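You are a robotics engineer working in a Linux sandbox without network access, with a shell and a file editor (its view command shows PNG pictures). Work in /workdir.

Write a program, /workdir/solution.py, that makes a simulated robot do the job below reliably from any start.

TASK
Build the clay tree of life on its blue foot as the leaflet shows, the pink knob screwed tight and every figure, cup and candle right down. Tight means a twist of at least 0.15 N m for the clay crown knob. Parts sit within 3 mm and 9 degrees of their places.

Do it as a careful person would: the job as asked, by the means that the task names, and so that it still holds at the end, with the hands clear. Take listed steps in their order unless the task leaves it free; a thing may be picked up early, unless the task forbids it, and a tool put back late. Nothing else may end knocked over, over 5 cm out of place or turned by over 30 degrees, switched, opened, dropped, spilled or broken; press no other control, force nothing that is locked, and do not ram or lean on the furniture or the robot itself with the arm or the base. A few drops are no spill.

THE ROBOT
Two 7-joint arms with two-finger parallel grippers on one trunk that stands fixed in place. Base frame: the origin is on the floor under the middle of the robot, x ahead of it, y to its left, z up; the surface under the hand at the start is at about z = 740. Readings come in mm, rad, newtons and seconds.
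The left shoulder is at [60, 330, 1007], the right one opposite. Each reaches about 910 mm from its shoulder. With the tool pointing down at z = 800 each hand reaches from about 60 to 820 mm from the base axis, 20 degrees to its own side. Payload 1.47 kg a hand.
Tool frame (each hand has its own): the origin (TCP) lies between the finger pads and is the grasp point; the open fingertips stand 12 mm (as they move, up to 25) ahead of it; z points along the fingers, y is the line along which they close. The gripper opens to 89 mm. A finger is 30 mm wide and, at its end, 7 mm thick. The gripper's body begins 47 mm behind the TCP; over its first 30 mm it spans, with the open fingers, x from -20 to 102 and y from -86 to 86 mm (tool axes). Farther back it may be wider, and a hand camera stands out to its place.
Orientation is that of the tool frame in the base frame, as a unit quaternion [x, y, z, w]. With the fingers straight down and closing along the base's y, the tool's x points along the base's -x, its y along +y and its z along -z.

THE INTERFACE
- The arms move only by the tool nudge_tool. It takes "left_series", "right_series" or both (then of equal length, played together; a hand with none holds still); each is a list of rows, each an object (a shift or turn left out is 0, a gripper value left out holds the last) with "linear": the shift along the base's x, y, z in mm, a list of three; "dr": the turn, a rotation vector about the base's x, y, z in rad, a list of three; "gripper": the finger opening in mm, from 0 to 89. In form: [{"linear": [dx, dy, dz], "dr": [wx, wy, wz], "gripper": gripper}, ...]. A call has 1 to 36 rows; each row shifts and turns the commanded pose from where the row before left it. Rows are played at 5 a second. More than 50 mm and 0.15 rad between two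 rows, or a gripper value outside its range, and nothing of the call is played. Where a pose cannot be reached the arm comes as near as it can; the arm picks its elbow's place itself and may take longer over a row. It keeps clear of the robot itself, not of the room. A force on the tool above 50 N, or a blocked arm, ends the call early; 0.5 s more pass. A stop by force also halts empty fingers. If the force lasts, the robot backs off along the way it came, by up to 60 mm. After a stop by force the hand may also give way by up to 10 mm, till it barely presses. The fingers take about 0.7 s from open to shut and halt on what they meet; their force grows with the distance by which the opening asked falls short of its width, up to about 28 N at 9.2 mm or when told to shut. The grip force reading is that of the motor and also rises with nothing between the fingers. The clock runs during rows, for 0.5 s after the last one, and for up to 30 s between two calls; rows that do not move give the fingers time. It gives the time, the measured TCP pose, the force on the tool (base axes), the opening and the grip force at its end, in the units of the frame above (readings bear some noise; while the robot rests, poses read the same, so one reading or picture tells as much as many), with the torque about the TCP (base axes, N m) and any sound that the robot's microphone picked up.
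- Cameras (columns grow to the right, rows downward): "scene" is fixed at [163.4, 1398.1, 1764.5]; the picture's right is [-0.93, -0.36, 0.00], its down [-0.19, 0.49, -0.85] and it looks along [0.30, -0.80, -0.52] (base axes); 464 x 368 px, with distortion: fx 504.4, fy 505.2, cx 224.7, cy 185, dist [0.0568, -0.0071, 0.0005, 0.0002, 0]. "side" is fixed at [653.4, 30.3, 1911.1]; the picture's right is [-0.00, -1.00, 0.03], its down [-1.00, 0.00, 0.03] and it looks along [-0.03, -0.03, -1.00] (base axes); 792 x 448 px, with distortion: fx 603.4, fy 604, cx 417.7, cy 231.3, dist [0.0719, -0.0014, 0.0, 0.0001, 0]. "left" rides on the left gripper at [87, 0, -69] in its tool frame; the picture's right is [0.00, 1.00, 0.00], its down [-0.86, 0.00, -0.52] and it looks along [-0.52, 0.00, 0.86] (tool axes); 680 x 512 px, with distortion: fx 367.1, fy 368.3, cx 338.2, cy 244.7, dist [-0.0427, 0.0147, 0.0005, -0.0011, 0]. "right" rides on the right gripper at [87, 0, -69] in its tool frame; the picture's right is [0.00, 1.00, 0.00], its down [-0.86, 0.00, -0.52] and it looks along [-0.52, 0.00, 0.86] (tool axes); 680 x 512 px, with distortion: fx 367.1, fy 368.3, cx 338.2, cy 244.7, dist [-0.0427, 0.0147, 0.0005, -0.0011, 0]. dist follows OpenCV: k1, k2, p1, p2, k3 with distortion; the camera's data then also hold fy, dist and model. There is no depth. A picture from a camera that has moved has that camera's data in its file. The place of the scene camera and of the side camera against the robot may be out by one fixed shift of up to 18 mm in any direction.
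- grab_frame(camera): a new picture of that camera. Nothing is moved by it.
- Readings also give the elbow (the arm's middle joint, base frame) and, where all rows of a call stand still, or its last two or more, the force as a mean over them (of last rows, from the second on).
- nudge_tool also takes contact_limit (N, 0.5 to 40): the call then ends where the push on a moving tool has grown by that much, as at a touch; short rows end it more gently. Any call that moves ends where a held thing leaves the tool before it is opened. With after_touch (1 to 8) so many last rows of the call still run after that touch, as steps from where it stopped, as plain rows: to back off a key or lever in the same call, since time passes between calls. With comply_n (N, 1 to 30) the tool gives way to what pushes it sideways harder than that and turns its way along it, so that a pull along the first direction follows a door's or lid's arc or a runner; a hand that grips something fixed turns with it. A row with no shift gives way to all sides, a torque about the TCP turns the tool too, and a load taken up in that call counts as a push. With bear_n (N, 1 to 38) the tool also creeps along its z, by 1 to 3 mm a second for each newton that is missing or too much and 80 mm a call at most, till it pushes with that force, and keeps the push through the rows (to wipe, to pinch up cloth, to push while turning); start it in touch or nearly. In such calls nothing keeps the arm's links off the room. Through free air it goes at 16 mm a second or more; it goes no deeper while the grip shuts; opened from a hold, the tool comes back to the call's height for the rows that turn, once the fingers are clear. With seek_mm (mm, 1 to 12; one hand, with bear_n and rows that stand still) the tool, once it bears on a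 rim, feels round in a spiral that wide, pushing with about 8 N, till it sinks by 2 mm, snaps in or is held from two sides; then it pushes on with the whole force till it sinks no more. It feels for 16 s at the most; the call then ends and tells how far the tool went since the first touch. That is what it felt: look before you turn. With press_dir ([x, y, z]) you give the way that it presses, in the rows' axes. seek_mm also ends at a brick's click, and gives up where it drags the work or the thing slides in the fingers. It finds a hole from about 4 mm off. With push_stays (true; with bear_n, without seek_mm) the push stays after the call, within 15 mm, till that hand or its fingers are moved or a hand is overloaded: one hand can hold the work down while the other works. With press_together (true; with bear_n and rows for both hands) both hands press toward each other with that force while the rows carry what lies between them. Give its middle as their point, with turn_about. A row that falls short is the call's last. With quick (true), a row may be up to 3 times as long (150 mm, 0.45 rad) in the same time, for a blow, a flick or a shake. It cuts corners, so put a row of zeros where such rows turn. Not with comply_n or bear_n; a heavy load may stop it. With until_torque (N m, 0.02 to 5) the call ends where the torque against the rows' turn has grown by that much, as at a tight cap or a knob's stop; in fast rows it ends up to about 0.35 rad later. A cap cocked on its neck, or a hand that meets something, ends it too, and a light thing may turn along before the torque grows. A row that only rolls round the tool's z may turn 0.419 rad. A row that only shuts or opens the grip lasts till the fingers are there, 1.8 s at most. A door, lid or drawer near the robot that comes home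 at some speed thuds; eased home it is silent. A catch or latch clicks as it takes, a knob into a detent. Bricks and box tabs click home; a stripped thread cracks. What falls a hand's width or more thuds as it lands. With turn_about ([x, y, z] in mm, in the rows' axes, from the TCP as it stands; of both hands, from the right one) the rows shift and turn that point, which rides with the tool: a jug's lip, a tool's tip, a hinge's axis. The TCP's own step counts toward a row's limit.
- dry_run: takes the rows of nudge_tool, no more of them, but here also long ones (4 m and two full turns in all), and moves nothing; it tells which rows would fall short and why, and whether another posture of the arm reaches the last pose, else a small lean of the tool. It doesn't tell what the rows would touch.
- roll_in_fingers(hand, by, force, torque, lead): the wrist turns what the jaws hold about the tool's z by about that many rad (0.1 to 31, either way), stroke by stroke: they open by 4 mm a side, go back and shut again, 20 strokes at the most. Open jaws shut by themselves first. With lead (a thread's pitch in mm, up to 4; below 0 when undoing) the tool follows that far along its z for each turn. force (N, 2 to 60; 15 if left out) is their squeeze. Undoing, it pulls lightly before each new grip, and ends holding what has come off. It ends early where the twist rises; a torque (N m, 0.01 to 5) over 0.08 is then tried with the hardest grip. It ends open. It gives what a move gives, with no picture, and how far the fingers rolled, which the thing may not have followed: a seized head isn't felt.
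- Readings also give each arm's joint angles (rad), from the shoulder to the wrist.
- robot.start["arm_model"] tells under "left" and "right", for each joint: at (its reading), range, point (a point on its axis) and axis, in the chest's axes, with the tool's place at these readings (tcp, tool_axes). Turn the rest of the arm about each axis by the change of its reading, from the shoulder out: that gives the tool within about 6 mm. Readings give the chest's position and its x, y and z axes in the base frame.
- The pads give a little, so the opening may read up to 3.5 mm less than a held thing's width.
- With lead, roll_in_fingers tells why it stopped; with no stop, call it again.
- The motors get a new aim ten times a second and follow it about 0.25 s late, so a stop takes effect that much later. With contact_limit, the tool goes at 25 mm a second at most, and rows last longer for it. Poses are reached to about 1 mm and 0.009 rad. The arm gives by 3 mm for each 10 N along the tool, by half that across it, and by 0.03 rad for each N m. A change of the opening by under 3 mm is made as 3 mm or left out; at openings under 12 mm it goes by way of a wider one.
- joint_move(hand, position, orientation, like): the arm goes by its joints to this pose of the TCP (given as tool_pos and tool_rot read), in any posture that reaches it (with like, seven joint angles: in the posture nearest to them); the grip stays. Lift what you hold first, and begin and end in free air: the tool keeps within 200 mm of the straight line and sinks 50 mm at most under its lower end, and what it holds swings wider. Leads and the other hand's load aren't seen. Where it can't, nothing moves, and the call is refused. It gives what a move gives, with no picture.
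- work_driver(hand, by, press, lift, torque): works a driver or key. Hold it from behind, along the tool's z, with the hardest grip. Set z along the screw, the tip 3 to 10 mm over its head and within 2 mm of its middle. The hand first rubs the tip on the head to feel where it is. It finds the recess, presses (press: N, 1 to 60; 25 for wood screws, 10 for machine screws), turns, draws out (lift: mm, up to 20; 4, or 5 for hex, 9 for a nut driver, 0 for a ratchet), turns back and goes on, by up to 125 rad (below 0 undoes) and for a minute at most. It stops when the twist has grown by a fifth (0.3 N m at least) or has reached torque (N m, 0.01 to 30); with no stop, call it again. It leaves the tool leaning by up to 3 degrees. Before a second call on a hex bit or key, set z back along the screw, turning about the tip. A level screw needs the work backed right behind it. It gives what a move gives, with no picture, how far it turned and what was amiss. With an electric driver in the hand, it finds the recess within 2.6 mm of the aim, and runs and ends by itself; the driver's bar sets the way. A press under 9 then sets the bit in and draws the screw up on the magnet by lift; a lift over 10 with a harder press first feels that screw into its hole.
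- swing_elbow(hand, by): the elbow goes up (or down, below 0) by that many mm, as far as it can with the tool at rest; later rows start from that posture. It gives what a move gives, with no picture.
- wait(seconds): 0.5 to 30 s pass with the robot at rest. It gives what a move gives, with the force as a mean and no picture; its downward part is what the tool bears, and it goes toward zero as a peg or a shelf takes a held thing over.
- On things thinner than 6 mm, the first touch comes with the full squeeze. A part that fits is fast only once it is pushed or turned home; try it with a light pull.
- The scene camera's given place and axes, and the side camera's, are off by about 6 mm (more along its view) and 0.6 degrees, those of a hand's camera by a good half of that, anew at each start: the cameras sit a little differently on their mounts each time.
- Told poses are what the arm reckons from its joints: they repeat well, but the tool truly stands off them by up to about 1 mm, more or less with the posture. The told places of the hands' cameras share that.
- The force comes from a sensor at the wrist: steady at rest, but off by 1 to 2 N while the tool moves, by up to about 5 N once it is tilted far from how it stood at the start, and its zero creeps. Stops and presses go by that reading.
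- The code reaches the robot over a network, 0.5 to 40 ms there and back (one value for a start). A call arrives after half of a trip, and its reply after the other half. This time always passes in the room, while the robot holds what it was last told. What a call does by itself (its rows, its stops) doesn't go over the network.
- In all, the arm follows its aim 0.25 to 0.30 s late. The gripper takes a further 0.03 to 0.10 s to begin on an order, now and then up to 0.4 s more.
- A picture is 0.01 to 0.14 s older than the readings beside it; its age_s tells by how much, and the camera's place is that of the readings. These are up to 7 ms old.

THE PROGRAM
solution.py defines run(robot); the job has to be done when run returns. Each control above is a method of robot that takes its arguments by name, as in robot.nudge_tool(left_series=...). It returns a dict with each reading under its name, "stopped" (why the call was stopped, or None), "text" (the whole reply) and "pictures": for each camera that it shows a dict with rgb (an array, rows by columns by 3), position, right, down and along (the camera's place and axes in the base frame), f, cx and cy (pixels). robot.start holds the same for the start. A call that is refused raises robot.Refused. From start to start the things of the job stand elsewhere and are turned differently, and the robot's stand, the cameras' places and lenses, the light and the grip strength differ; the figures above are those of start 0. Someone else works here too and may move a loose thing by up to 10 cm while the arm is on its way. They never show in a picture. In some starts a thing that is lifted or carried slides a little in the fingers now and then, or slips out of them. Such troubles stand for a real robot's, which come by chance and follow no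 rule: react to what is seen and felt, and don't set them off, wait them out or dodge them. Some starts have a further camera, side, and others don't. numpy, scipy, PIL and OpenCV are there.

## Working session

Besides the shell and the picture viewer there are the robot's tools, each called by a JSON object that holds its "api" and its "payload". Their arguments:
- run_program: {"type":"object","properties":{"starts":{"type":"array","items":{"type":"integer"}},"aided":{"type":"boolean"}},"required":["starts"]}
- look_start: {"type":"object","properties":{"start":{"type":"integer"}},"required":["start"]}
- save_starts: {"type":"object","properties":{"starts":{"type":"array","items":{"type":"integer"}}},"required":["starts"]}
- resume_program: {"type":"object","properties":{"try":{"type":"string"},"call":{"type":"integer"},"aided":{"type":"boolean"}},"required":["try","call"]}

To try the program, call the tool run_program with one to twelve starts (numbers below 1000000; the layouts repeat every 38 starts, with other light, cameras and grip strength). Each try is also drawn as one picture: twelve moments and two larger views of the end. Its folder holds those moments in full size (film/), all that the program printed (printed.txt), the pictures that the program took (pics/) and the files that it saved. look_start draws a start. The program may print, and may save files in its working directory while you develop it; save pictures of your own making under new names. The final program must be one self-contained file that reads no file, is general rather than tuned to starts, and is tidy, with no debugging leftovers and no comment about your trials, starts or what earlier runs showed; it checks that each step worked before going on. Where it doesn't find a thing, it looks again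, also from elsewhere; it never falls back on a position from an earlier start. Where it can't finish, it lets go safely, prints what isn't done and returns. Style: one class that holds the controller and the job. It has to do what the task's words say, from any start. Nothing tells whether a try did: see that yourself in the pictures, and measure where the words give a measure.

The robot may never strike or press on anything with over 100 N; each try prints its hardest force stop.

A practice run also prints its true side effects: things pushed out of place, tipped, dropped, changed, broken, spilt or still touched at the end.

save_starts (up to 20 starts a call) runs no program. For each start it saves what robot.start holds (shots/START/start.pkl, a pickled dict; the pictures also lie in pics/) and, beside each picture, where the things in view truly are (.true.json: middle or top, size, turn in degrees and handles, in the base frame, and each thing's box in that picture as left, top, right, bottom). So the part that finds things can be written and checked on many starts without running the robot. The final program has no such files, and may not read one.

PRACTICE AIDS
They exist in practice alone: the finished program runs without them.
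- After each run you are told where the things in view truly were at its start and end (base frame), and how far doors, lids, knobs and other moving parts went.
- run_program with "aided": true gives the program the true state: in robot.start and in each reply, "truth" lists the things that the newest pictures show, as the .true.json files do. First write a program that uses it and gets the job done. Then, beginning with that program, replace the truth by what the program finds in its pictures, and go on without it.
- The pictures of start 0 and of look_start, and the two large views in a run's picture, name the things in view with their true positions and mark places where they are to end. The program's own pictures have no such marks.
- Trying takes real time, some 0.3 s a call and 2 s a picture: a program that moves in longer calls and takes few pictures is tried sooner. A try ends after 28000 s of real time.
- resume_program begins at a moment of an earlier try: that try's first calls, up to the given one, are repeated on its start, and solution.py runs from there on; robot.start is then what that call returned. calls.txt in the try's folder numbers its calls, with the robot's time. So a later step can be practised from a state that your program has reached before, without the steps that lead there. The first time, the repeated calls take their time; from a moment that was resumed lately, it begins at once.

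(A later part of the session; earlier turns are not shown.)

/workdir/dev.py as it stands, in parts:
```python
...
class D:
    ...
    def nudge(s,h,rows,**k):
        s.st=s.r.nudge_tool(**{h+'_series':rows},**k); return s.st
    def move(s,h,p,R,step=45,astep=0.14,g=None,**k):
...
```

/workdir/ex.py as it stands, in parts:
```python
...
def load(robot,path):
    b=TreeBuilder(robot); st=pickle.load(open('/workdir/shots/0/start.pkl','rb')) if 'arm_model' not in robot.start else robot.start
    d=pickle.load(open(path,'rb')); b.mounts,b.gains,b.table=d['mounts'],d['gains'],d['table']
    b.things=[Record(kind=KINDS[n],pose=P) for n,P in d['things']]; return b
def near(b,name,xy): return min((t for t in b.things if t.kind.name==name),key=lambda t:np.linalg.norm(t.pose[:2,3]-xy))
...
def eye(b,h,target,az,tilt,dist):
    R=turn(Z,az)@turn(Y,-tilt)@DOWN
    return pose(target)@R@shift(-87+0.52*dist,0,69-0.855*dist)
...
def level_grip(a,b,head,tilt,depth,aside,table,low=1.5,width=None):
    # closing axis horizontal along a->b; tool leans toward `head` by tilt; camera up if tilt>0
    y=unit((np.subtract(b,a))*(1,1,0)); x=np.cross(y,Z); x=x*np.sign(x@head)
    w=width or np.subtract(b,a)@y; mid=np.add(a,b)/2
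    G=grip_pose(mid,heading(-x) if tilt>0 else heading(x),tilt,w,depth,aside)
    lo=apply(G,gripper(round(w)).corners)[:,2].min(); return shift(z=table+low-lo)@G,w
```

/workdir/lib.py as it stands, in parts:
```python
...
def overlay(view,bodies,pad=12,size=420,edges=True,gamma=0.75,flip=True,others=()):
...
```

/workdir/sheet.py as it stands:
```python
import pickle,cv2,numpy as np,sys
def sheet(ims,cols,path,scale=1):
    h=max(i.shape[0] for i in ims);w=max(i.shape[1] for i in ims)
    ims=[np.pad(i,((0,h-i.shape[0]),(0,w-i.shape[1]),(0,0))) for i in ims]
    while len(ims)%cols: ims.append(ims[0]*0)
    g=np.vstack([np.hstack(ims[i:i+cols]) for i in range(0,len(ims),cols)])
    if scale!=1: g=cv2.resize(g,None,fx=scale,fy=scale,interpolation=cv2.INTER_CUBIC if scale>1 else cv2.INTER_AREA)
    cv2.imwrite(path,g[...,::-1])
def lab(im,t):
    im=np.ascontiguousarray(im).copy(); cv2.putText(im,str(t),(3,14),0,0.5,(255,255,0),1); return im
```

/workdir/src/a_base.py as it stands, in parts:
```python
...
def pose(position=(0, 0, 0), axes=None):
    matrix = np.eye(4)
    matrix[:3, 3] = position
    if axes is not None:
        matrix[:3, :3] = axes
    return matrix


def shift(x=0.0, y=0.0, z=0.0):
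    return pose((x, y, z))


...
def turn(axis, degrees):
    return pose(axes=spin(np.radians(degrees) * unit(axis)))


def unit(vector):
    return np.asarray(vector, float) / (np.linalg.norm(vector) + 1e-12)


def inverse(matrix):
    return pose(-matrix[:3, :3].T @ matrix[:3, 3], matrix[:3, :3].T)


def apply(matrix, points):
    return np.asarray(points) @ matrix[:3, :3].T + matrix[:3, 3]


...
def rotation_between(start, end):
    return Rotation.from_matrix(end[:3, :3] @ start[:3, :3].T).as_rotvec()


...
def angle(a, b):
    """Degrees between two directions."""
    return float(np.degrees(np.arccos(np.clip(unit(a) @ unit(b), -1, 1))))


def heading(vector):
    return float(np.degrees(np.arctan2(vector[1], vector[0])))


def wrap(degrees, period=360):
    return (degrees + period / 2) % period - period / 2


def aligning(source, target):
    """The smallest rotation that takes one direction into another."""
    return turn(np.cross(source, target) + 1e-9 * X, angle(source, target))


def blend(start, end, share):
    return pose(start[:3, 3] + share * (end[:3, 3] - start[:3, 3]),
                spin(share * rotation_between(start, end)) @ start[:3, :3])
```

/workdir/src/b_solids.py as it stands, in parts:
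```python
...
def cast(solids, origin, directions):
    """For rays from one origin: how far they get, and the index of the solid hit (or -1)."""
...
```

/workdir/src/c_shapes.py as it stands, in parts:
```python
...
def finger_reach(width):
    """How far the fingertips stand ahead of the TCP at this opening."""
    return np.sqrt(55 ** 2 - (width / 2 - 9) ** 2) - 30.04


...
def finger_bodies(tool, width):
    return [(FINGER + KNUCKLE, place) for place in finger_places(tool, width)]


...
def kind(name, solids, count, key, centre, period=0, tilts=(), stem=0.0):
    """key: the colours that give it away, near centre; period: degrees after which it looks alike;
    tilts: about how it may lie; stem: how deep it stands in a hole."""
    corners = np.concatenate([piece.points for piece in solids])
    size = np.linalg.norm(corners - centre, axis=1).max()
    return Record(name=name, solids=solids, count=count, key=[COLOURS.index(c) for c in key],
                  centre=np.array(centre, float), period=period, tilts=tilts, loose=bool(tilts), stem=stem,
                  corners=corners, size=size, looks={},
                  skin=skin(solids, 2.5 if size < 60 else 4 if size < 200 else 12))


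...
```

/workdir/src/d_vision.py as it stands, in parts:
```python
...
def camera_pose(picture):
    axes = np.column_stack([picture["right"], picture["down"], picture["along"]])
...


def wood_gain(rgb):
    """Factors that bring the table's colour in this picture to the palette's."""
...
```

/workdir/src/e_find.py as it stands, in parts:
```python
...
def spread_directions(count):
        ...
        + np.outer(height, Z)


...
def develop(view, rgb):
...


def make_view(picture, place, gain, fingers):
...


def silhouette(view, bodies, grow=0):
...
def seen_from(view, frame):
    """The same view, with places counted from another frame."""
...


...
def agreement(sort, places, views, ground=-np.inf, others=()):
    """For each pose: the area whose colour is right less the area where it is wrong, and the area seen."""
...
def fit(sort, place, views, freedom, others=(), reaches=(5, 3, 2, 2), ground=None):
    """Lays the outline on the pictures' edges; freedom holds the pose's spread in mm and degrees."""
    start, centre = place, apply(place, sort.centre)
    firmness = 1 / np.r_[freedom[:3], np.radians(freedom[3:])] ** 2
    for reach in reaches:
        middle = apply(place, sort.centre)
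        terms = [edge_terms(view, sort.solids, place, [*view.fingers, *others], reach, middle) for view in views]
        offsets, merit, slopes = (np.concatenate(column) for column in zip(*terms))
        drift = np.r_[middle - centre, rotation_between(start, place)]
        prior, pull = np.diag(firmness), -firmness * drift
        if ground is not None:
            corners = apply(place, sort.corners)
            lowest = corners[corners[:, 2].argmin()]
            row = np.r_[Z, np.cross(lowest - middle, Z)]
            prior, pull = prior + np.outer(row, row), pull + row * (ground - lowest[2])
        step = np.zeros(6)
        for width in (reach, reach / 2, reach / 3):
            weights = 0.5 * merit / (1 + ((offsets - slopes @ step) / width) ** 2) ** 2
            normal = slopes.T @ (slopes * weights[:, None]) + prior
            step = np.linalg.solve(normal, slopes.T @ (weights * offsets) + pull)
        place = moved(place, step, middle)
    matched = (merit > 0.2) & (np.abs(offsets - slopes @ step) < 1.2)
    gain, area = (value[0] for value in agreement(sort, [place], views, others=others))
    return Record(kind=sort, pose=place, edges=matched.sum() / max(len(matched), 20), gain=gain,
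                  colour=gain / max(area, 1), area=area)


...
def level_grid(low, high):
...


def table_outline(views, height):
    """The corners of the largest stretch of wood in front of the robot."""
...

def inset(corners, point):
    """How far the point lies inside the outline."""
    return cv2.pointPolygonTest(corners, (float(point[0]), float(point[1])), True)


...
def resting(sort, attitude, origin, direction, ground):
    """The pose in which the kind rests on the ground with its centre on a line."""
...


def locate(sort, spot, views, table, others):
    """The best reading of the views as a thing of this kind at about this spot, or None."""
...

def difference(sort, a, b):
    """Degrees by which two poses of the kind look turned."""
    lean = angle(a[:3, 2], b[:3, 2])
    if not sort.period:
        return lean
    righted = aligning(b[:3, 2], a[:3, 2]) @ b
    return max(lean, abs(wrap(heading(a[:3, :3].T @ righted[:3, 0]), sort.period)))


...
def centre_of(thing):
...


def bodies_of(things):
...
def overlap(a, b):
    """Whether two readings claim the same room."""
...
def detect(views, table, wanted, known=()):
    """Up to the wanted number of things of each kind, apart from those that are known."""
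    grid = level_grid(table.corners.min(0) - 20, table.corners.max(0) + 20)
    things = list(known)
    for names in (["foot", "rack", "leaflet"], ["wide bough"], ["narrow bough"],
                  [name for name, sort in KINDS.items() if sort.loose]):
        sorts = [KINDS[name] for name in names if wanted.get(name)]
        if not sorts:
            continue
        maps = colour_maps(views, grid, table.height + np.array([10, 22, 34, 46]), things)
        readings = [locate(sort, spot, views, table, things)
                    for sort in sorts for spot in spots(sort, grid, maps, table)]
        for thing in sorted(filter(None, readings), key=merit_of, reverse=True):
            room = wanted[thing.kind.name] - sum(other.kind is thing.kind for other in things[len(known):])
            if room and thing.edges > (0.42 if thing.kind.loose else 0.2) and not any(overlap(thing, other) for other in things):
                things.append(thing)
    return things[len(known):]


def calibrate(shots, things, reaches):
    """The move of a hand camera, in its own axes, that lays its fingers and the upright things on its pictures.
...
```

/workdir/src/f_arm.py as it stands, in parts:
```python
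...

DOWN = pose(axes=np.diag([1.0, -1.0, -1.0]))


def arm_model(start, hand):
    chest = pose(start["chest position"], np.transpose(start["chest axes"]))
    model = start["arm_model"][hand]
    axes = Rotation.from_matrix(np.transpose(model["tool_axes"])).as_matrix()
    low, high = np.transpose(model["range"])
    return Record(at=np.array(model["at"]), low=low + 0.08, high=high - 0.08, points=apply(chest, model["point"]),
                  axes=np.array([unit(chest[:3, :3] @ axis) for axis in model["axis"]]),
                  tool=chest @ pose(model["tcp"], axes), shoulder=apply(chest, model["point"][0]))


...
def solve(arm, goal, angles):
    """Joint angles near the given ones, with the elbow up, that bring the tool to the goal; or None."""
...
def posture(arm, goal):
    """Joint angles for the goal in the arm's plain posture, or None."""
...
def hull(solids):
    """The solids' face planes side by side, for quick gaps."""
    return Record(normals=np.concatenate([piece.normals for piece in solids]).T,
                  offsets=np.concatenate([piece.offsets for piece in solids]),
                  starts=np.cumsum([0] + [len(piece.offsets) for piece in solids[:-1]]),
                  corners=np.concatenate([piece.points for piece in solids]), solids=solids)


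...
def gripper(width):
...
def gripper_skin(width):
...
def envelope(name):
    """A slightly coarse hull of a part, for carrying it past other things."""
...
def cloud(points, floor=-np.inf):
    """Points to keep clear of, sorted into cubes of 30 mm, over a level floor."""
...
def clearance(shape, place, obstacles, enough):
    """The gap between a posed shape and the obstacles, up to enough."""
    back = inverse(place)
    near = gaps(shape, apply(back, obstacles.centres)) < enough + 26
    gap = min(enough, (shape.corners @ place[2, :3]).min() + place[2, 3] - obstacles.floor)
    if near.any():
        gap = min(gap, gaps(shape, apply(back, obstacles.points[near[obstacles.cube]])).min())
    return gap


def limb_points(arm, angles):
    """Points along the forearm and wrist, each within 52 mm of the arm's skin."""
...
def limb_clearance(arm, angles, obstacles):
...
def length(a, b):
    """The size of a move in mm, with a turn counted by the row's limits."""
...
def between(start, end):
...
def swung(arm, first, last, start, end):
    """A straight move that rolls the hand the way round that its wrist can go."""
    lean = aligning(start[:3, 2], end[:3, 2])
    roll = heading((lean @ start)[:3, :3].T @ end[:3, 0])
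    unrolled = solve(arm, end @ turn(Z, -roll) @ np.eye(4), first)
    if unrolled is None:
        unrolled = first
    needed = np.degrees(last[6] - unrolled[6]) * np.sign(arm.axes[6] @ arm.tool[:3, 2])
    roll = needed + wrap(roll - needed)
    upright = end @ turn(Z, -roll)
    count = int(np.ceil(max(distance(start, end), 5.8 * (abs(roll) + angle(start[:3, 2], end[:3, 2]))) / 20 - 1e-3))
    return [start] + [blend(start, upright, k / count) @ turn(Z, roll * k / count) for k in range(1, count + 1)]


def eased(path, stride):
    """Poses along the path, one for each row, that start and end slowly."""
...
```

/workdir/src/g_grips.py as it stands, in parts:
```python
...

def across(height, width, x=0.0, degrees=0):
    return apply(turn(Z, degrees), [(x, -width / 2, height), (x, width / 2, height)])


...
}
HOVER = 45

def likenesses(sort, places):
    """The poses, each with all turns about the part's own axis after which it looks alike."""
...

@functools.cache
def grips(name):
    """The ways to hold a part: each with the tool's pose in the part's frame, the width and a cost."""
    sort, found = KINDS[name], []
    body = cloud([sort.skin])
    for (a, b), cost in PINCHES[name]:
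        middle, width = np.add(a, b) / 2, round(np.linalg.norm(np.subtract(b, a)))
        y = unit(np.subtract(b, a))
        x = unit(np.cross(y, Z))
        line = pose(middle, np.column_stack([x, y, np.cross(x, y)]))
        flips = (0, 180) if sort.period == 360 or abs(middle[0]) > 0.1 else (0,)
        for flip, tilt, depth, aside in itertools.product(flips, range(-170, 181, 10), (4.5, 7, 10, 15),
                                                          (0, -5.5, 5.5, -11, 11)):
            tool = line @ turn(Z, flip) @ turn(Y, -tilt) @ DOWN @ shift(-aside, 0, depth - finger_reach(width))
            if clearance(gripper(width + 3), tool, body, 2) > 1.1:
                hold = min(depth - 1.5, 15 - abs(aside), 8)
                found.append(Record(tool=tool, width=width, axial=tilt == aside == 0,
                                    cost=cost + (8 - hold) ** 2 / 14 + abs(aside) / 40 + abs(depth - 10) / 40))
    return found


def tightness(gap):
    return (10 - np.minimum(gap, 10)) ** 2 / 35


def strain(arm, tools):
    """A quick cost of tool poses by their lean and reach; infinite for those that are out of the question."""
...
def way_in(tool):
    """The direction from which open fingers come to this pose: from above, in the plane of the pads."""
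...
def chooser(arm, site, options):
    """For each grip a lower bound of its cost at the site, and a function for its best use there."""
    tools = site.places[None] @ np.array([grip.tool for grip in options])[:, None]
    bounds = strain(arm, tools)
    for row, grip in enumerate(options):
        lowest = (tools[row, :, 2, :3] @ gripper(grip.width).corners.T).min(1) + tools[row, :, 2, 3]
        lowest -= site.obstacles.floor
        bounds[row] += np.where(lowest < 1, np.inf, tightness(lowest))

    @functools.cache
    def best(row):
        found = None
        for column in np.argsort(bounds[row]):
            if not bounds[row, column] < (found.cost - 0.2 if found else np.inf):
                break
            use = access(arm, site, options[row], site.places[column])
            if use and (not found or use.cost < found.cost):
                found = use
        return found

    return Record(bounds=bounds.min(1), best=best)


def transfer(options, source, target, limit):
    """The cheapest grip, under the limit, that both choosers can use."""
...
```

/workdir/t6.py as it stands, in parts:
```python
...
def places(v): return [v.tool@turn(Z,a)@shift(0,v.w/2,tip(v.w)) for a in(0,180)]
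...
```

View /workdir/tmp/a.png

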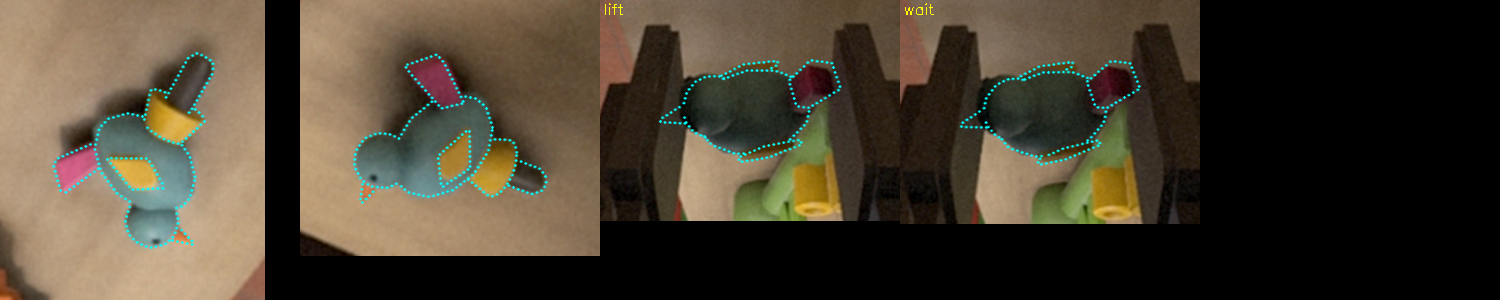

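```bash
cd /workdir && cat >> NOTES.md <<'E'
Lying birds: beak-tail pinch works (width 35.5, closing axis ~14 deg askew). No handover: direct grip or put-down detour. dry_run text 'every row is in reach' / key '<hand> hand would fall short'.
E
python - <<'E'
import re
s=open('src/g_grips.py').read()
a=s.index('def across'); b=s.index('HOVER = 45')
s=s[:a]+'''def pinch(a, b, doubt, degrees=None):
    """Two points for the pads, how much less this grip is to be trusted, and the heading that it closes along."""
    way = unit(np.subtract(b, a)) if degrees is None else turn(Z, degrees)[:3, 0]
    return Record(points=np.array([a, b], float), doubt=doubt, way=way, width=round(np.subtract(b, a) @ way))


def across(height, width, doubt, x=0.0, degrees=0):
    return pinch(*apply(turn(Z, degrees), [(x, -width / 2, height), (x, width / 2, height)]), doubt)


PINCHES = {
    "marigold": [across(14, 33.4, 0, degrees=15), across(14, 34.6, 0.2)],
    "cup": [across(16.5, 24.8, 0), across(6.2, 35.6, 1.5)],
    "bird": [across(16.7, 21, 0),
             *(pinch((-19.6, 3.1 * side, 27.5), (20.6, 0, 29.2), 1, -14 * side) for side in (-1, 1))],
    "sun": [across(33, 11, 0), *(pinch((-28.4, y, 33), (28.4, y, 33), 1) for y in (-1.5, 1.5))],
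    "long candle": [across(58, 13.7, 0), across(45, 13.7, 0.3)],
    "short candle": [across(39, 13.7, 0), across(30, 13.7, 0.3)],
    "short bead": [across(11, 41.2, 0)],
    "tall bead": [across(22, 41.4, 0)],
    "knob": [across(26, 21.6, 0), across(9, 35.2, 0.3)],
    "wide bough": [across(12, 17.5, 0, 45), across(12, 17.5, 1, 62), across(12, 44.6, 0.5)],
    "narrow bough": [across(12, 44.6, 0), across(12, 17.6, 0.3, 42)],
}
# The directions, in a part's own axes, that may point up when it is laid aside.
RESTS = {"marigold": [(0.845, 0.226, 0.485), (0.961, 0.257, 0.105)], "cup": [(0.755, 0, 0.656), (0.946, 0, -0.326)],
         "bird": [(0.22, 0.96, 0.17), (0.22, -0.96, 0.17)], "sun": [(0, 1, -0.06)],
         "long candle": [X], "short candle": [X]}
'''+s[b:]
a=s.index('    for (a, b), cost in PINCHES'); b=s.index('def tightness')
s=s[:a]+'''    for each in PINCHES[name]:
        middle, x = each.points.mean(0), unit(np.cross(each.way, Z))
        line = pose(middle, np.column_stack([x, each.way, np.cross(x, each.way)]))
        flips = (0, 180) if sort.period == 360 or abs(middle[0]) > 0.1 else (0,)
        for flip, tilt, depth, aside in itertools.product(flips, range(-170, 181, 10), (4.5, 7, 10, 15),
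                                                          (0, -5.5, 5.5, -11, 11)):
            tip = line @ turn(Z, flip) @ turn(Y, -tilt) @ DOWN @ shift(-aside, 0, depth)
            tool, touch = tip @ shift(z=-finger_reach(each.width)), apply(inverse(tip), each.points)
            hold = min(-touch[:, 2].max() - 1.5, 15 - np.abs(touch[:, 0]).max(), 8)
            if hold > 2.4 and clearance(gripper(each.width + 3), tool, body, 2) > 1.1:
                found.append(Record(tool=tool, width=each.width, axial=tilt == aside == 0,
                                    cost=each.doubt + (8 - hold) ** 2 / 14 + (abs(aside) + abs(depth - 10)) / 40))
    return found


'''+s[b:]
a=s.index('    for row, grip in enumerate(options):'); b=s.index('    @functools.cache\n    def best')
s=s[:a]+'''    widths = np.array([grip.width for grip in options])
    for width in set(widths):
        rows = tools[widths == width]
        lowest = (rows[..., 2, :3] @ gripper(width).outermost.T).min(-1) + rows[..., 2, 3] - site.obstacles.floor
        bounds[widths == width] += np.where(lowest < 1, np.inf, tightness(lowest))
    if site.axial:
        bounds[[not grip.axial for grip in options]] = np.inf

'''+s[b:]
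s+='''

def rests(sort, spot, height):
    """The poses in which a part may be laid aside at this spot."""
    attitudes_ = [turn(Z, yaw) @ aligning(up, Z) for up in RESTS.get(sort.name, [Z])
                  for yaw in range(0, 360 if sort.name in RESTS else sort.period or 1, 30)]
    return [resting(sort, attitude, np.r_[spot, 0], Z, height) for attitude in attitudes_]


# ---------------------------------------------------------------- the leaflet

def seat(name, carrier, place, entry=PEG):
    """Where a part sits on the part that carries it, and how far it slides down to get there."""
    return Record(kind=KINDS[name], carrier=carrier, place=place, entry=entry)


def on_rod(name, height):
    return seat(name, "foot", shift(z=height), 162 - height)


ENDS = {"left": turn(Z, 0), "right": turn(Z, 180)}
SEATS = {
    **{f"{row} {end} marigold": seat("marigold", "foot", shift(x, y, 35.3))
       for row, y in (("far", -39), ("near", 39)) for end, x in (("left", 39), ("right", -39))},
    "short bead": on_rod("short bead", 36),
    "wide bough": on_rod("wide bough", 58),
    **{f"{end} bird": seat("bird", "wide bough", way @ shift(95, 0, 37.1) @ turn(Z, 180)) for end, way in ENDS.items()},
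    "tall bead": on_rod("tall bead", 82),
    "narrow bough": on_rod("narrow bough", 126),
    "knob": on_rod("knob", 150),
    **{f"lower {end} cup": seat("cup", "wide bough", way @ shift(145, 0, 49.1)) for end, way in ENDS.items()},
    **{f"upper {end} cup": seat("cup", "narrow bough", way @ shift(57, 0, 47.3)) for end, way in ENDS.items()},
    "sun": seat("sun", "foot", shift(z=183.3)),
    **{f"{tier} {end} candle": seat(f"{size} candle", f"{tier} {end} cup", shift(z=8), 15)
       for tier, size in (("upper", "short"), ("lower", "long")) for end in ENDS},
}
'''
open('src/g_grips.py','w').write(s)
s=open('src/f_arm.py').read()
s=s.replace('''    return Record(normals=np.concatenate([piece.normals for piece in solids]).T,''','''    corners = np.concatenate([piece.points for piece in solids])
    return Record(normals=np.concatenate([piece.normals for piece in solids]).T,''').replace('''corners=np.concatenate([piece.points for piece in solids]), solids=solids)''','''outermost=corners[ConvexHull(corners).vertices], solids=solids)''').replace('shape.corners @','shape.outermost @')
s=s.replace("end @ turn(Z, -roll) @ np.eye(4)","end @ turn(Z, -roll)")
s=s.replace('''

def arm_model''','''

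def eye_pose(point, azimuth, tilt, span):
    """The tool's pose at which its camera looks at the point from this far."""
    return pose(point) @ turn(Z, azimuth) @ turn(Y, -tilt) @ DOWN @ pose(span * unit((0.52, 0, -0.855)) - LENS)


def arm_model''',1).replace('''DOWN = pose(axes=np.diag([1.0, -1.0, -1.0]))''','''DOWN = pose(axes=np.diag([1.0, -1.0, -1.0]))
LENS = np.array([87.0, 0, -69])''')
open('src/f_arm.py','w').write(s)
E
sed -i 's/gripper(round(w)).corners/gripper(round(w)).outermost/' ex.py
cat > src/h_job.py <<'E'


# ---------------------------------------------------------------- the robot at work

class Trouble(Exception):
    """A step that did not work and may be tried again."""


def other(hand):
    return HANDS[1 - HANDS.index(hand)]


def among(thing, things):
    return any(thing is each for each in things)


class TreeBuilder:
    """Drives both arms and builds the tree."""

    def __init__(self, robot):
        self.robot = robot
        self.now = robot.start
        self.arms = {hand: arm_model(robot.start, hand) for hand in HANDS}
        self.aims = {hand: Record(pose=self.tool(hand), count=1) for hand in HANDS}
        self.mounts = {hand: np.eye(4) for hand in HANDS}
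        self.gains = {}
        self.table = Record(height=740.0, corners=None, backdrop=None)
        self.things = []
        self.tree = {}
        self.held = {}

    # -- readings

    def call(self, name, **arguments):
        try:
            self.now = getattr(self.robot, name)(**arguments)
        except self.robot.Refused as refusal:
            raise Trouble(f"{name} was refused: {refusal}") from refusal
        return self.now["stopped"]

    def tool(self, hand):
        return pose(self.now[f"{hand}_tool_pos"], Rotation.from_quat(self.now[f"{hand}_tool_rot"]).as_matrix())

    def angles(self, hand):
        return np.array(self.now[f"{hand}_joint angles"])

    def width(self, hand):
        return float(np.clip(self.now[f"{hand}_width"], 0, 89))

    def force(self, hand):
        return np.array(self.now[f"{hand}_wrist_force"])

    def side(self, hand):
        return np.sign(self.arms[hand].shoulder[1])

    # -- moving

    def rows(self, hand, poses):
        return [{"linear": (b[:3, 3] - a[:3, 3]).tolist(), "dr": rotation_between(a, b).tolist()}
                for a, b in zip([self.aims[hand].pose, *poses], poses)]

    def play(self, hand, poses, **options):
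        """Moves the hand through the poses, one row each, and keeps track of the commanded pose."""
        aim, rows = self.aims[hand], self.rows(hand, poses)
        for first in range(0, len(rows), 36):
            if self.call("nudge_tool", **{f"{hand}_series": rows[first:first + 36]}, **options):
                break
        if self.now["stopped"] or "bear_n" in options or length(poses[-1], self.tool(hand)) > 12:
            self.reset_aim(hand)
        else:
            aim.count = min(aim.count + 1, 6)
            aim.pose = blend(poses[-1], self.tool(hand), 1 / aim.count * (np.linalg.norm(self.force(hand)) < 2))
        return self.now["stopped"]

    def reset_aim(self, hand):
        self.aims[hand] = Record(pose=self.tool(hand), count=1)

    def glide(self, hand, goal, stride=45.0, **options):
        if self.play(hand, eased([self.aims[hand].pose, goal], stride), **options):
            raise Trouble(f"the {hand} hand was stopped: {self.now['stopped']}")

    def jaws(self, hand, opening):
        if abs(opening - self.width(hand)) > 1.5:
            self.call("nudge_tool", **{f"{hand}_series": [{"gripper": float(opening)}]})

    def obstacles(self, hand=None, without=()):
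        """All things at rest, and for a hand also the other arm."""
        left_out = [*without, *(hold.thing for hold in self.held.values())]
        points = [self.table.backdrop] + [apply(thing.pose, thing.kind.skin) for thing in self.things
                                          if not among(thing, left_out)]
        if hand:
            far = other(hand)
            limb = limb_points(self.arms[far], self.angles(far))[:, None] + 52 * spread_directions(24)
            points += [apply(self.tool(far), gripper_skin(round(self.width(far)))), limb.reshape(-1, 3)]
            if far in self.held:
                points.append(apply(self.tool(far) @ self.held[far].part, self.held[far].thing.kind.skin))
        return cloud(points, self.table.height)

    def room(self, hand, tool, obstacles, enough):
        """The gap round the hand and its load at this pose."""
        gap = clearance(gripper(round(self.width(hand))), tool, obstacles, enough)
        if hand in self.held:
            hold = self.held[hand]
            gap = min(gap, clearance(envelope(hold.thing.kind.name), tool @ hold.part, obstacles, enough))
        return gap

    def routes(self, hand, goal):
        """Ways to the goal that keep clear of everything, the lowest first, each as its straight stretches."""
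        arm, obstacles, ends = self.arms[hand], self.obstacles(hand), (self.aims[hand].pose, goal)
        final = posture(arm, goal)
        if final is None:
            return
        margins = [self.room(hand, end, obstacles, 22) - 2 for end in ends]

        def free(tool):
            needed = (margin + 0.2 * length(tool, end) for margin, end in zip(margins, ends))
            return self.room(hand, tool, obstacles, 22) >= min(20, *needed)

        top = max(end[2, 3] for end in ends)
        for rise, pull in [(None, 0), *itertools.product((0, 35, 70, 110, 160, 220, 290), (0, 110))]:
            above = [end if rise is None else
                     shift(*pull * unit((arm.shoulder - end[:3, 3])[:2]), top + rise - end[2, 3]) @ end for end in ends]
            stretches = [between(ends[0], above[0]), swung(arm, self.angles(hand), final, *above), between(above[1], goal)]
            tools = sum(stretches, [])
            if all(map(free, tools)) and self.follows(hand, tools, obstacles):
                yield [stretch for stretch in stretches if len(stretch) > 1]

    def follows(self, hand, tools, obstacles):
        arm, angles = self.arms[hand], self.angles(hand)
        for tool in tools:
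            angles = solve(arm, tool, angles)
            if angles is None or limb_clearance(arm, angles, obstacles) < 10:
                return False
        return True

    def in_reach(self, hand, tools):
        tools = tools[::-1][::len(tools) // 36 + 1][::-1]
        return "short" not in self.robot.dry_run(**{f"{hand}_series": self.rows(hand, tools)})["text"]

    def travel(self, hand, goal, may_unwind=True):
        for stretches in itertools.islice(self.routes(hand, goal), 4):
            if not stretches or self.in_reach(hand, [tool for stretch in stretches for tool in stretch[1:]]):
                break
        else:
            if not may_unwind:
                raise Trouble(f"no free way for the {hand} hand")
            self.unwind(hand)
            return self.travel(hand, goal, False)
        for stretch in stretches:
            if self.play(hand, eased(stretch, 45)) or length(self.tool(hand), stretch[-1]) > 12:
                raise Trouble(f"the {hand} hand fell short: {self.now['stopped']}")

    def parking(self, hand):
        return shift(330, 520 * self.side(hand), self.table.height + 300) @ DOWN

    def park(self, hand):
        if length(self.tool(hand), self.parking(hand)) > 10:
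            self.travel(hand, self.parking(hand))
        if self.twisted(hand):
            self.unwind(hand)

    def twisted(self, hand):
        plain = posture(self.arms[hand], self.tool(hand))
        return plain is None or np.abs(plain - self.angles(hand))[:3].max() > 0.6

    def unwind(self, hand):
        """Rises into free air and goes by the joints to the parking place, in the arm's plain posture."""
        arm, start, goal = self.arms[hand], self.aims[hand].pose, self.parking(hand)
        rise = max(self.table.height + 340 - start[2, 3], 0) * (length(start, goal) > 10)
        self.glide(hand, shift(z=min(rise, 90)) @ start, 20)
        self.glide(hand, shift(*0.4 * rise * unit((arm.shoulder - start[:3, 3])[:2]), rise) @ start)
        self.call("joint_move", hand=hand, position=goal[:3, 3].tolist(), like=posture(arm, goal).tolist(),
                  orientation=Rotation.from_matrix(goal[:3, :3]).as_quat().tolist())
        self.reset_aim(hand)

    # -- looking

    def look(self, hand):
        picture = self.robot.grab_frame(camera=hand)["pictures"][hand]
        if hand not in self.gains:
            self.gains[hand] = wood_gain(np.float32(picture["rgb"]))
        bodies = finger_bodies(self.tool(hand), self.width(hand))
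        return make_view(picture, camera_pose(picture) @ self.mounts[hand], self.gains[hand], bodies)

    def look_at(self, hand, points, span, earlier=(), blockers=()):
        """A view of the points from a free place, and from a side that the earlier views don't have."""
        arm, obstacles, middle = self.arms[hand], self.obstacles(hand), np.mean(points, 0)
        tools = np.array([eye_pose(middle, azimuth, tilt, span * far) for azimuth in range(0, 360, 20)
                          for tilt in (-20, 0, 20, 40, 60, 80) for far in (1, 1.35)])
        lenses = tools[:, :3, :3] @ LENS + tools[:, :3, 3]
        spans = np.linalg.norm(lenses - middle, axis=1)
        costs = 0.5 * strain(arm, tools) + 2 * spans / span + [length(tool, self.tool(hand)) / 700 for tool in tools]
        for view in earlier:
            costs += 5 * np.maximum((lenses - middle) @ unit(view.pose[:3, 3] - middle) / spans, 0.3) ** 2
        for index in np.argsort(costs)[:np.isfinite(costs).sum()]:
            angles = posture(arm, tools[index])
            if (angles is not None and abs(angles[6]) < 2.7 and in_sight(lenses[index], points, blockers)
                    and clearance(gripper(89), tools[index], obstacles, 25) > 24
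                    and limb_clearance(arm, angles, obstacles) > 30):
                self.travel(hand, tools[index])
                self.jaws(hand, 89)
                return [self.look(hand)]
        return []

    def remount(self, hand, views, things, reaches):
        change, rise = calibrate(views, things, reaches)
        self.mounts[hand] = self.mounts[hand] @ change
        for view in views:
            view.pose = view.pose @ change
            view.hidden = silhouette(view, view.fingers, 3)
        return rise

    def scan(self, hand):
        """Views of this hand's half of the table, with its camera's colours and mount set right."""
        views, back = [], turn(Z, 180) @ DOWN
        self.glide(other(hand), shift(380, -480 * self.side(hand), 1060) @ back)
        for x, y in ((340, 480), (590, 480), (590, 270), (590, 60), (340, 60), (340, 270)):
            self.glide(hand, shift(x, y * self.side(hand), 1050) @ back)
            views.append(self.look(hand))
        self.jaws(hand, 35)
        views.append(self.look(hand))
        self.jaws(hand, 89)
        gain = np.median([wood_gain(view.rgb) for view in views], 0)
        self.gains[hand] = self.gains[hand] * gain
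        for view in views:
            develop(view, view.rgb * gain)
        self.remount(hand, views[-2:], [], (22, 14, 8, 4, 3, 2, 2))
        for view in views[:-2]:
            view.pose = view.pose @ self.mounts[hand]
            view.hidden = silhouette(view, view.fingers, 3)
        return views

    def survey(self):
        """Looks over the table with both hands and finds all things."""
        views = {hand: self.scan(hand) for hand in HANDS}
        every = views["left"] + views["right"]
        self.table.corners = table_outline(every, self.table.height)
        self.table.backdrop = backdrop(self.table)
        marks = detect(every, self.table, {"foot": 1, "rack": 2, "wide bough": 1, "narrow bough": 1})
        self.table.height += np.mean([self.remount(hand, views[hand], marks, (4, 3, 2, 2)) for hand in HANDS])
        self.things = detect(every, self.table, self.missing())
        for hand in HANDS:
            self.park(hand)

    def missing(self):
        counts = {name: sort.count - sum(thing.kind is sort for thing in self.things) for name, sort in KINDS.items()}
        return {name: count for name, count in counts.items() if count > 0}

    def loose(self, sort=None):
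        busy = [*self.tree.values(), *(hold.thing for hold in self.held.values())]
        return [thing for thing in self.things if sort in (None, thing.kind) and not among(thing, busy)]

    def forget(self, thing):
        self.things = [each for each in self.things if each is not thing]

    def bodies(self, without=(), near=None):
        """The solids of the things at rest, or only of those near a point."""
        left_out = [*without, *(hold.thing for hold in self.held.values())]
        return bodies_of(thing for thing in self.things if not among(thing, left_out) and
                         (near is None or np.linalg.norm(centre_of(thing) - near) < thing.kind.size + 150))

    def ready(self, hand):
        """Gets the other arm out of the way, and this one out of a twisted posture."""
        self.park(other(hand))
        if self.twisted(hand):
            self.park(hand)

    def search(self, near):
        """Looks for what is missing: first round this point, then all over the table."""
        low, high = self.table.corners.min(0), self.table.corners.max(0)
        grid = np.array(list(itertools.product(low[0] + np.array([130, 380]), np.linspace(low[1] + 160, high[1] - 160, 5))))
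        stops = [(near[:2], 300)] + [(spot, 340) for spot in grid[np.argsort(np.linalg.norm(grid - near[:2], axis=1))]]
        for spot, span in stops:
            hand, point = HANDS[int(spot[1] < 0)], [np.r_[spot, self.table.height]]
            self.ready(hand)
            views = self.look_at(hand, point, span)
            views += self.look_at(hand, point, span, views)
            self.things += detect(views, self.table, self.missing(), self.things) if views else []
            if not self.missing():
                return

    def examine(self, hand, thing):
        """Measures a loose part from close by, and checks that its neighbours are still where they were."""
        self.ready(hand)
        middle, span = centre_of(thing), 170 + 0.8 * thing.kind.size
        blockers = self.bodies([thing])
        views = self.look_at(hand, [middle + 5 * Z], span, blockers=blockers)
        views += self.look_at(hand, [middle + 5 * Z], span, views, blockers)
        if not views:
            raise Trouble(f"no view of the {thing.kind.name}")
        for each in self.loose():
            if each is not thing and np.linalg.norm(centre_of(each) - middle) < 130 + each.kind.size \
                    and absent(each, views, self.bodies([each], centre_of(each))):
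                self.forget(each)
        found = remeasure(thing, views, self.table, [each for each in self.things if each is not thing])
        if found:
            thing.pose = found.pose
        else:
            self.forget(thing)
        if self.missing():
            self.things += detect(views, self.table, self.missing(), self.things)
        if not found:
            raise Trouble(f"the {thing.kind.name} is no longer where it was")
        return views

    # -- planning

    def site(self, sort, places, rise, obstacles, axial=False):
        return Record(kind=sort, places=likenesses(sort, places), rise=rise, obstacles=obstacles, axial=axial)

    def seat_pose(self, key):
        return self.tree[SEATS[key].carrier].pose @ SEATS[key].place

    def seat_site(self, key, obstacles):
        return self.site(SEATS[key].kind, [self.seat_pose(key)], SEATS[key].entry + 12, obstacles, key == "knob")

    def choosers(self, site, hands=HANDS):
        return {hand: chooser(self.arms[hand], site, grips(site.kind.name)) for hand in hands}

    def free_spots(self, obstacles):
        """A few bare places on the table, handy for both arms and away from where the boughs go."""
        foot = self.tree["foot"].pose
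        boughs = apply(foot, np.outer(np.arange(-170, 171, 20), X))
        taken = cKDTree(np.concatenate([obstacles.points, boughs])[:, :2])
        grid = level_grid(self.table.corners.min(0) + 70, self.table.corners.max(0) - 70)[::4, ::4].reshape(-1, 2)
        merit = np.minimum(taken.query(grid)[0], 100) - 0.15 * np.linalg.norm(grid - (470, foot[1, 3] / 2), axis=1)
        found = []
        for spot in grid[np.argsort(-merit)]:
            if len(found) < 3 and all(np.linalg.norm(spot - each) > 110 for each in found):
                found.append(spot)
        return found

    def plan(self, thing, key, limit=12.0, detours=True):
        """The best move of a part toward its seat: straight there, or to a place from where it is easier."""
        sort, obstacles = thing.kind, self.obstacles(without=[thing])
        source = self.choosers(self.site(sort, [thing.pose], 30, obstacles))
        target = self.choosers(self.seat_site(key, obstacles))
        best = cheapest(sort, source, target, limit)
        if not detours or best and best.cost < 5.5:
            return best
        limit = best.cost - 1.5 if best else 2 * limit
        for rest in (rest for spot in self.free_spots(obstacles) for rest in rests(sort, spot, self.table.height)):
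            middle = self.choosers(self.site(sort, [rest], 30, obstacles))
            second = cheapest(sort, middle, target, limit)
            first = second and cheapest(sort, source, middle, 2 * (limit - second.cost))
            if first:
                best, limit = Record(**{**vars(first), "rest": rest}), second.cost + first.cost / 2 - 0.3
        return best

    def choose(self, key):
        """The loose part that is easiest to bring to this seat, and the hand for it."""
        if not self.loose(SEATS[key].kind):
            raise Trouble(f"no {SEATS[key].kind.name} is to be seen")
        for detours in (False, True):
            best = None
            for thing in self.loose(SEATS[key].kind):
                plan = self.plan(thing, key, best[1].cost - 0.3 if best and not detours else 12.0, detours)
                best = (thing, plan) if plan else best
                if best and detours:
                    break
            if best:
                return best[0], best[1].hand
        thing = self.loose(SEATS[key].kind)[0]
        return thing, HANDS[int(thing.pose[1, 3] < 0)]

    # -- taking and setting down

    def pick(self, hand, thing, use, views):
        """Takes the part as planned, once a last look has shown it unmoved, and lifts it."""
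        self.jaws(hand, use.opening)
        way = way_in(use.tool)
        self.travel(hand, pose(HOVER * way) @ use.tool)
        if shifted(thing, self.look(hand), self.bodies([thing], centre_of(thing))):
            raise Trouble(f"the {thing.kind.name} has moved")
        self.glide(hand, pose(8 * way) @ use.tool, 5, contact_limit=6)
        self.glide(hand, use.tool, 2.5, contact_limit=6)
        self.jaws(hand, 0)
        if not -7 < self.width(hand) - use.grip.width < 3:
            self.jaws(hand, use.opening)
            raise Trouble(f"the fingers did not close on the {thing.kind.name}")
        part = inverse(self.tool(hand)) @ use.place
        part[1, 3] = inverse(use.grip.tool)[1, 3]
        self.held[hand] = Record(thing=thing, part=part, width=self.width(hand), grip=use.grip)
        self.glide(hand, shift(z=30) @ use.tool, 8)

    def check_hold(self, hand):
        if abs(self.width(hand) - self.held[hand].width) > 6:
            raise Trouble(f"the {self.held[hand].thing.kind.name} has slipped")

    def measure_hold(self, hand, views):
        """Finds where the part sits in the fingers; tells whether that is clear and as expected."""
        self.check_hold(hand)
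        hold, tool = self.held[hand], self.tool(hand)
        found = fit_held(hold.thing.kind, tool @ hold.part, views)
        before, hold.part = hold.part, inverse(tool) @ found.pose
        change = np.linalg.norm(apply(hold.part, (0, 0, -found.kind.stem)) - apply(before, (0, 0, -found.kind.stem)))
        return found.edges > 0.45 and change < 2.5

    def aim_held(self, hand, site):
        """The best use of the present hold at the site."""
        hold = self.held[hand]
        grip = Record(**{**vars(hold.grip), "tool": inverse(hold.part)})
        use = chooser(self.arms[hand], site, [grip]).best(0)
        if not use:
            raise Trouble(f"the {site.kind.name} can't be set down as it is held")
        return use

    def relocate(self, key, place):
        """Moves a part of the tree, and all that it carries."""
        change = place @ inverse(self.tree[key].pose)
        self.tree[key].pose = place
        for rider in [name for name in self.tree if name != "foot" and SEATS[name].carrier == key]:
            self.relocate(rider, change @ self.tree[rider].pose)

    def track(self, key, views, blockers=()):
        """Measures a part of the tree anew, after the parts that carry it."""
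        if key != "foot":
            self.track(SEATS[key].carrier, views, blockers)
        thing = self.tree[key]
        others = [*blockers, *self.bodies([thing], centre_of(thing))]
        freedom = (3, 3, 0.1, 0.02, 0.02, 1.5) if key == "foot" else (0.6, 0.6, 0.15, 0.3, 0.3, 1.5)
        found = fit(thing.kind, thing.pose, views, freedom, others, (9, 6, 4, 3, 2))
        if key == "foot" and found.area > 1500 and found.edges < 0.3:
            raise Trouble("the foot is no longer where it was")
        self.relocate(key, found.pose)
        return found

    def load_bodies(self, hand):
        hold = self.held[hand]
        return [(hold.thing.kind.solids, self.tool(hand) @ hold.part)]

    def witness(self, hand, own):
        """A view of the held part through the other hand's camera."""
        hold, tool = self.held[hand], self.tool(hand)
        body = [(gripper(round(self.width(hand))).solids, tool)]
        points = apply(tool @ hold.part, [(0, 0, -hold.thing.kind.stem), (0, 0, 3)])
        views = self.look_at(other(hand), points, 190, [own], body + self.bodies())
        for view in views:
            view.fingers = view.fingers + body
        return views

    def line_up(self, hand, key, careful):
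        """Brings the held part just over its seat; returns its use there."""
        entry, views = SEATS[key].entry, []
        for height in (45, 8):
            use = self.aim_held(hand, self.seat_site(key, self.obstacles()))
            self.travel(hand, shift(z=entry + height) @ use.tool)
            seen = [self.look(hand)]
            sure = self.measure_hold(hand, seen)
            if height < 45 and (careful or not sure):
                seen += self.witness(hand, seen[0])
                self.measure_hold(hand, seen)
            careful |= not sure
            for view in seen:
                view.fingers = view.fingers + self.load_bodies(hand)
            views += seen
            self.track(SEATS[key].carrier, views)
        self.park(other(hand))
        site = self.seat_site(key, self.obstacles())
        site.places = site.places[[np.argmin([length(place, use.place) for place in site.places])]]
        return self.aim_held(hand, site)

    def lower(self, hand, goal, entry, lowest):
        """Lowers the held part step by step, giving way sideways, till it bears; returns its height over the goal."""
        height, offset = entry + 3, np.zeros(2)
        self.glide(hand, shift(z=height) @ goal, 6)
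        free = self.force(hand)
        while height > lowest:
            height -= 2 if height > entry - 22 else np.clip(height - 4, 2, 12)
            self.glide(hand, shift(*offset, height) @ goal, 6)
            push = self.force(hand) - free
            if push[2] > 2.5 and (push[2] > 7 or height < 2 or np.linalg.norm(push[:2]) < 0.25 * push[2]):
                break
            if np.linalg.norm(push[:2]) > 0.7:
                offset = np.clip(offset + np.clip(push[:2] / 2.5, -1, 1), -5, 5)
        return self.tool(hand)[2, 3] - goal[2, 3]

    def release(self, hand, use):
        hold = self.held.pop(hand)
        hold.thing.pose = self.tool(hand) @ hold.part
        self.jaws(hand, use.opening)
        self.glide(hand, pose(HOVER * way_in(use.tool)) @ self.aims[hand].pose, 10)
        return hold.thing

    def lay_aside(self, hand, places):
        """Lays the held part on the table in one of these poses."""
        site = self.site(self.held[hand].thing.kind, places, 30, self.obstacles())
        self.travel(hand, shift(z=35) @ self.aim_held(hand, site).tool)
        self.measure_hold(hand, [self.look(hand)])
        use = self.aim_held(hand, site)
        self.travel(hand, shift(z=12) @ use.tool)
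        self.lower(hand, use.tool, 2, -min(use.gap, 3))
        self.release(hand, use)

    def insert(self, hand, key):
        """Sets the held part into its seat and lets go."""
        entry = SEATS[key].entry
        for attempt, nudge in enumerate([(0, 0), (0, 0), (2, 0), (-2, 0), (0, 2), (0, -2)]):
            use = self.line_up(hand, key, attempt > 0 or SEATS[key].kind.name == "bird")
            if key == "knob":
                self.screw(hand, use)
                break
            left = self.lower(hand, shift(*nudge) @ use.tool, entry, -7)
            if left < 3:
                break
            self.glide(hand, shift(z=entry + 10 - left) @ self.aims[hand].pose, 8)
        else:
            raise Trouble(f"the {key} does not go in")
        thing = self.release(hand, use)
        thing.pose = use.place
        self.tree[key] = thing

    def screw(self, hand, use):
        raise NotImplementedError

    # -- the job

    def seated(self, key, views):
        """Whether the views show the part in its seat, right down and facing the right way."""
        thing = self.tree[key]
        self.track(SEATS[key].carrier, views)
        found = fit(thing.kind, thing.pose, views, (0.5, 0.5, 3, 1, 1, 6), self.bodies([thing], centre_of(thing)), (9, 6, 4, 3, 2))
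        self.relocate(key, found.pose)
        return found

    def install(self, key):
        thing, hand = self.choose(key)
        views = self.examine(hand, thing)
        plan = self.plan(thing, key)
        if not plan:
            raise Trouble(f"the {thing.kind.name} can't be gripped where it lies")
        self.ready(plan.hand)
        self.pick(plan.hand, thing, plan.pick, views)
        if plan.rest is None:
            self.insert(plan.hand, key)
            self.seated(key, [self.look(plan.hand)])
        else:
            self.lay_aside(plan.hand, [plan.rest])

    def plant(self):
        """Takes the foot as the root of the tree, with its x along the row of boughs."""
        foot = self.loose(KINDS["foot"])[0]
        yaw = heading(foot.pose[:3, 0])
        foot.pose = foot.pose @ turn(Z, 90 + wrap(yaw, 90) - yaw)
        self.tree["foot"] = foot
E
cat >> src/g_grips.py <<'E'
E
python - <<'E'
s=open('/workdir/src/g_grips.py').read()
s=s.replace('''

def rests(''','''

def cheapest(sort, sources, targets, limit):
    """The cheapest transfer, under the limit, with either hand."""
    best = None
    for hand in sources:
        found = transfer(grips(sort.name), sources[hand], targets[hand], best.cost - 0.1 if best else limit)
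        if found:
            best = Record(**vars(found), hand=hand, rest=None)
    return best


def rests(''')
open('/workdir/src/g_grips.py','w').write(s)
s=open('/workdir/src/e_find.py').read()
s=s.replace('''

def difference(''','''

def remeasure(thing, views, table, others):
    """The best reading of the views as this thing at about its known pose, or None."""
    sort, bodies = thing.kind, bodies_of(others)
    freedom = (4, 4, 0.3, 0.05, 0.05, 10) if abs(thing.pose[2, 2]) > 0.999 else (4, 4, 2, 12, 12, 12)
    readings = [fit(sort, thing.pose, views, freedom, bodies, (9, 6, 4, 3, 2)),
                locate(sort, centre_of(thing), views, table, others)]
    readings = [each for each in readings if each and each.edges > 0.4 and each.colour > 0.1
                and not any(overlap(each, other) for other in others)]
    return max(readings, key=merit_of, default=None)


def absent(thing, views, others):
    """Whether the views have the thing's place in open sight, and show something else there."""
    gain, area = (value[0] for value in agreement(thing.kind, [thing.pose], views, others=others))
    return area > 0.25 * thing.kind.size ** 2 and gain < -0.25 * area


def shifted(thing, view, others):
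    """Whether the view shows the thing away from its known pose."""
    found = fit(thing.kind, thing.pose, [view], (3, 3, 0.1, 0.1, 0.1, 5), others, (9, 6, 4, 2))
    return found.area > 60 and (found.edges < 0.25 or np.linalg.norm(centre_of(found) - centre_of(thing)) > 3)


def fit_held(sort, place, views):
    """The pose of a part in the fingers; one view leaves its distance from the camera as it was."""
    frame = pose(views[0].pose[:3, 3]) @ aligning(Z, apply(place, sort.centre) - views[0].pose[:3, 3])
    freedom = (3, 3, 0.1 if len(views) == 1 else 3, 6, 6, 10)
    found = fit(sort, inverse(frame) @ place, [seen_from(view, frame) for view in views], freedom,
                reaches=(14, 10, 6, 4, 3, 2))
    found.pose = frame @ found.pose
    return found


def in_sight(lens, points, blockers):
    """Whether nothing stands between the lens and the points."""
    spans = np.linalg.norm(np.subtract(points, lens), axis=1)
    directions = np.subtract(points, lens) / spans[:, None]
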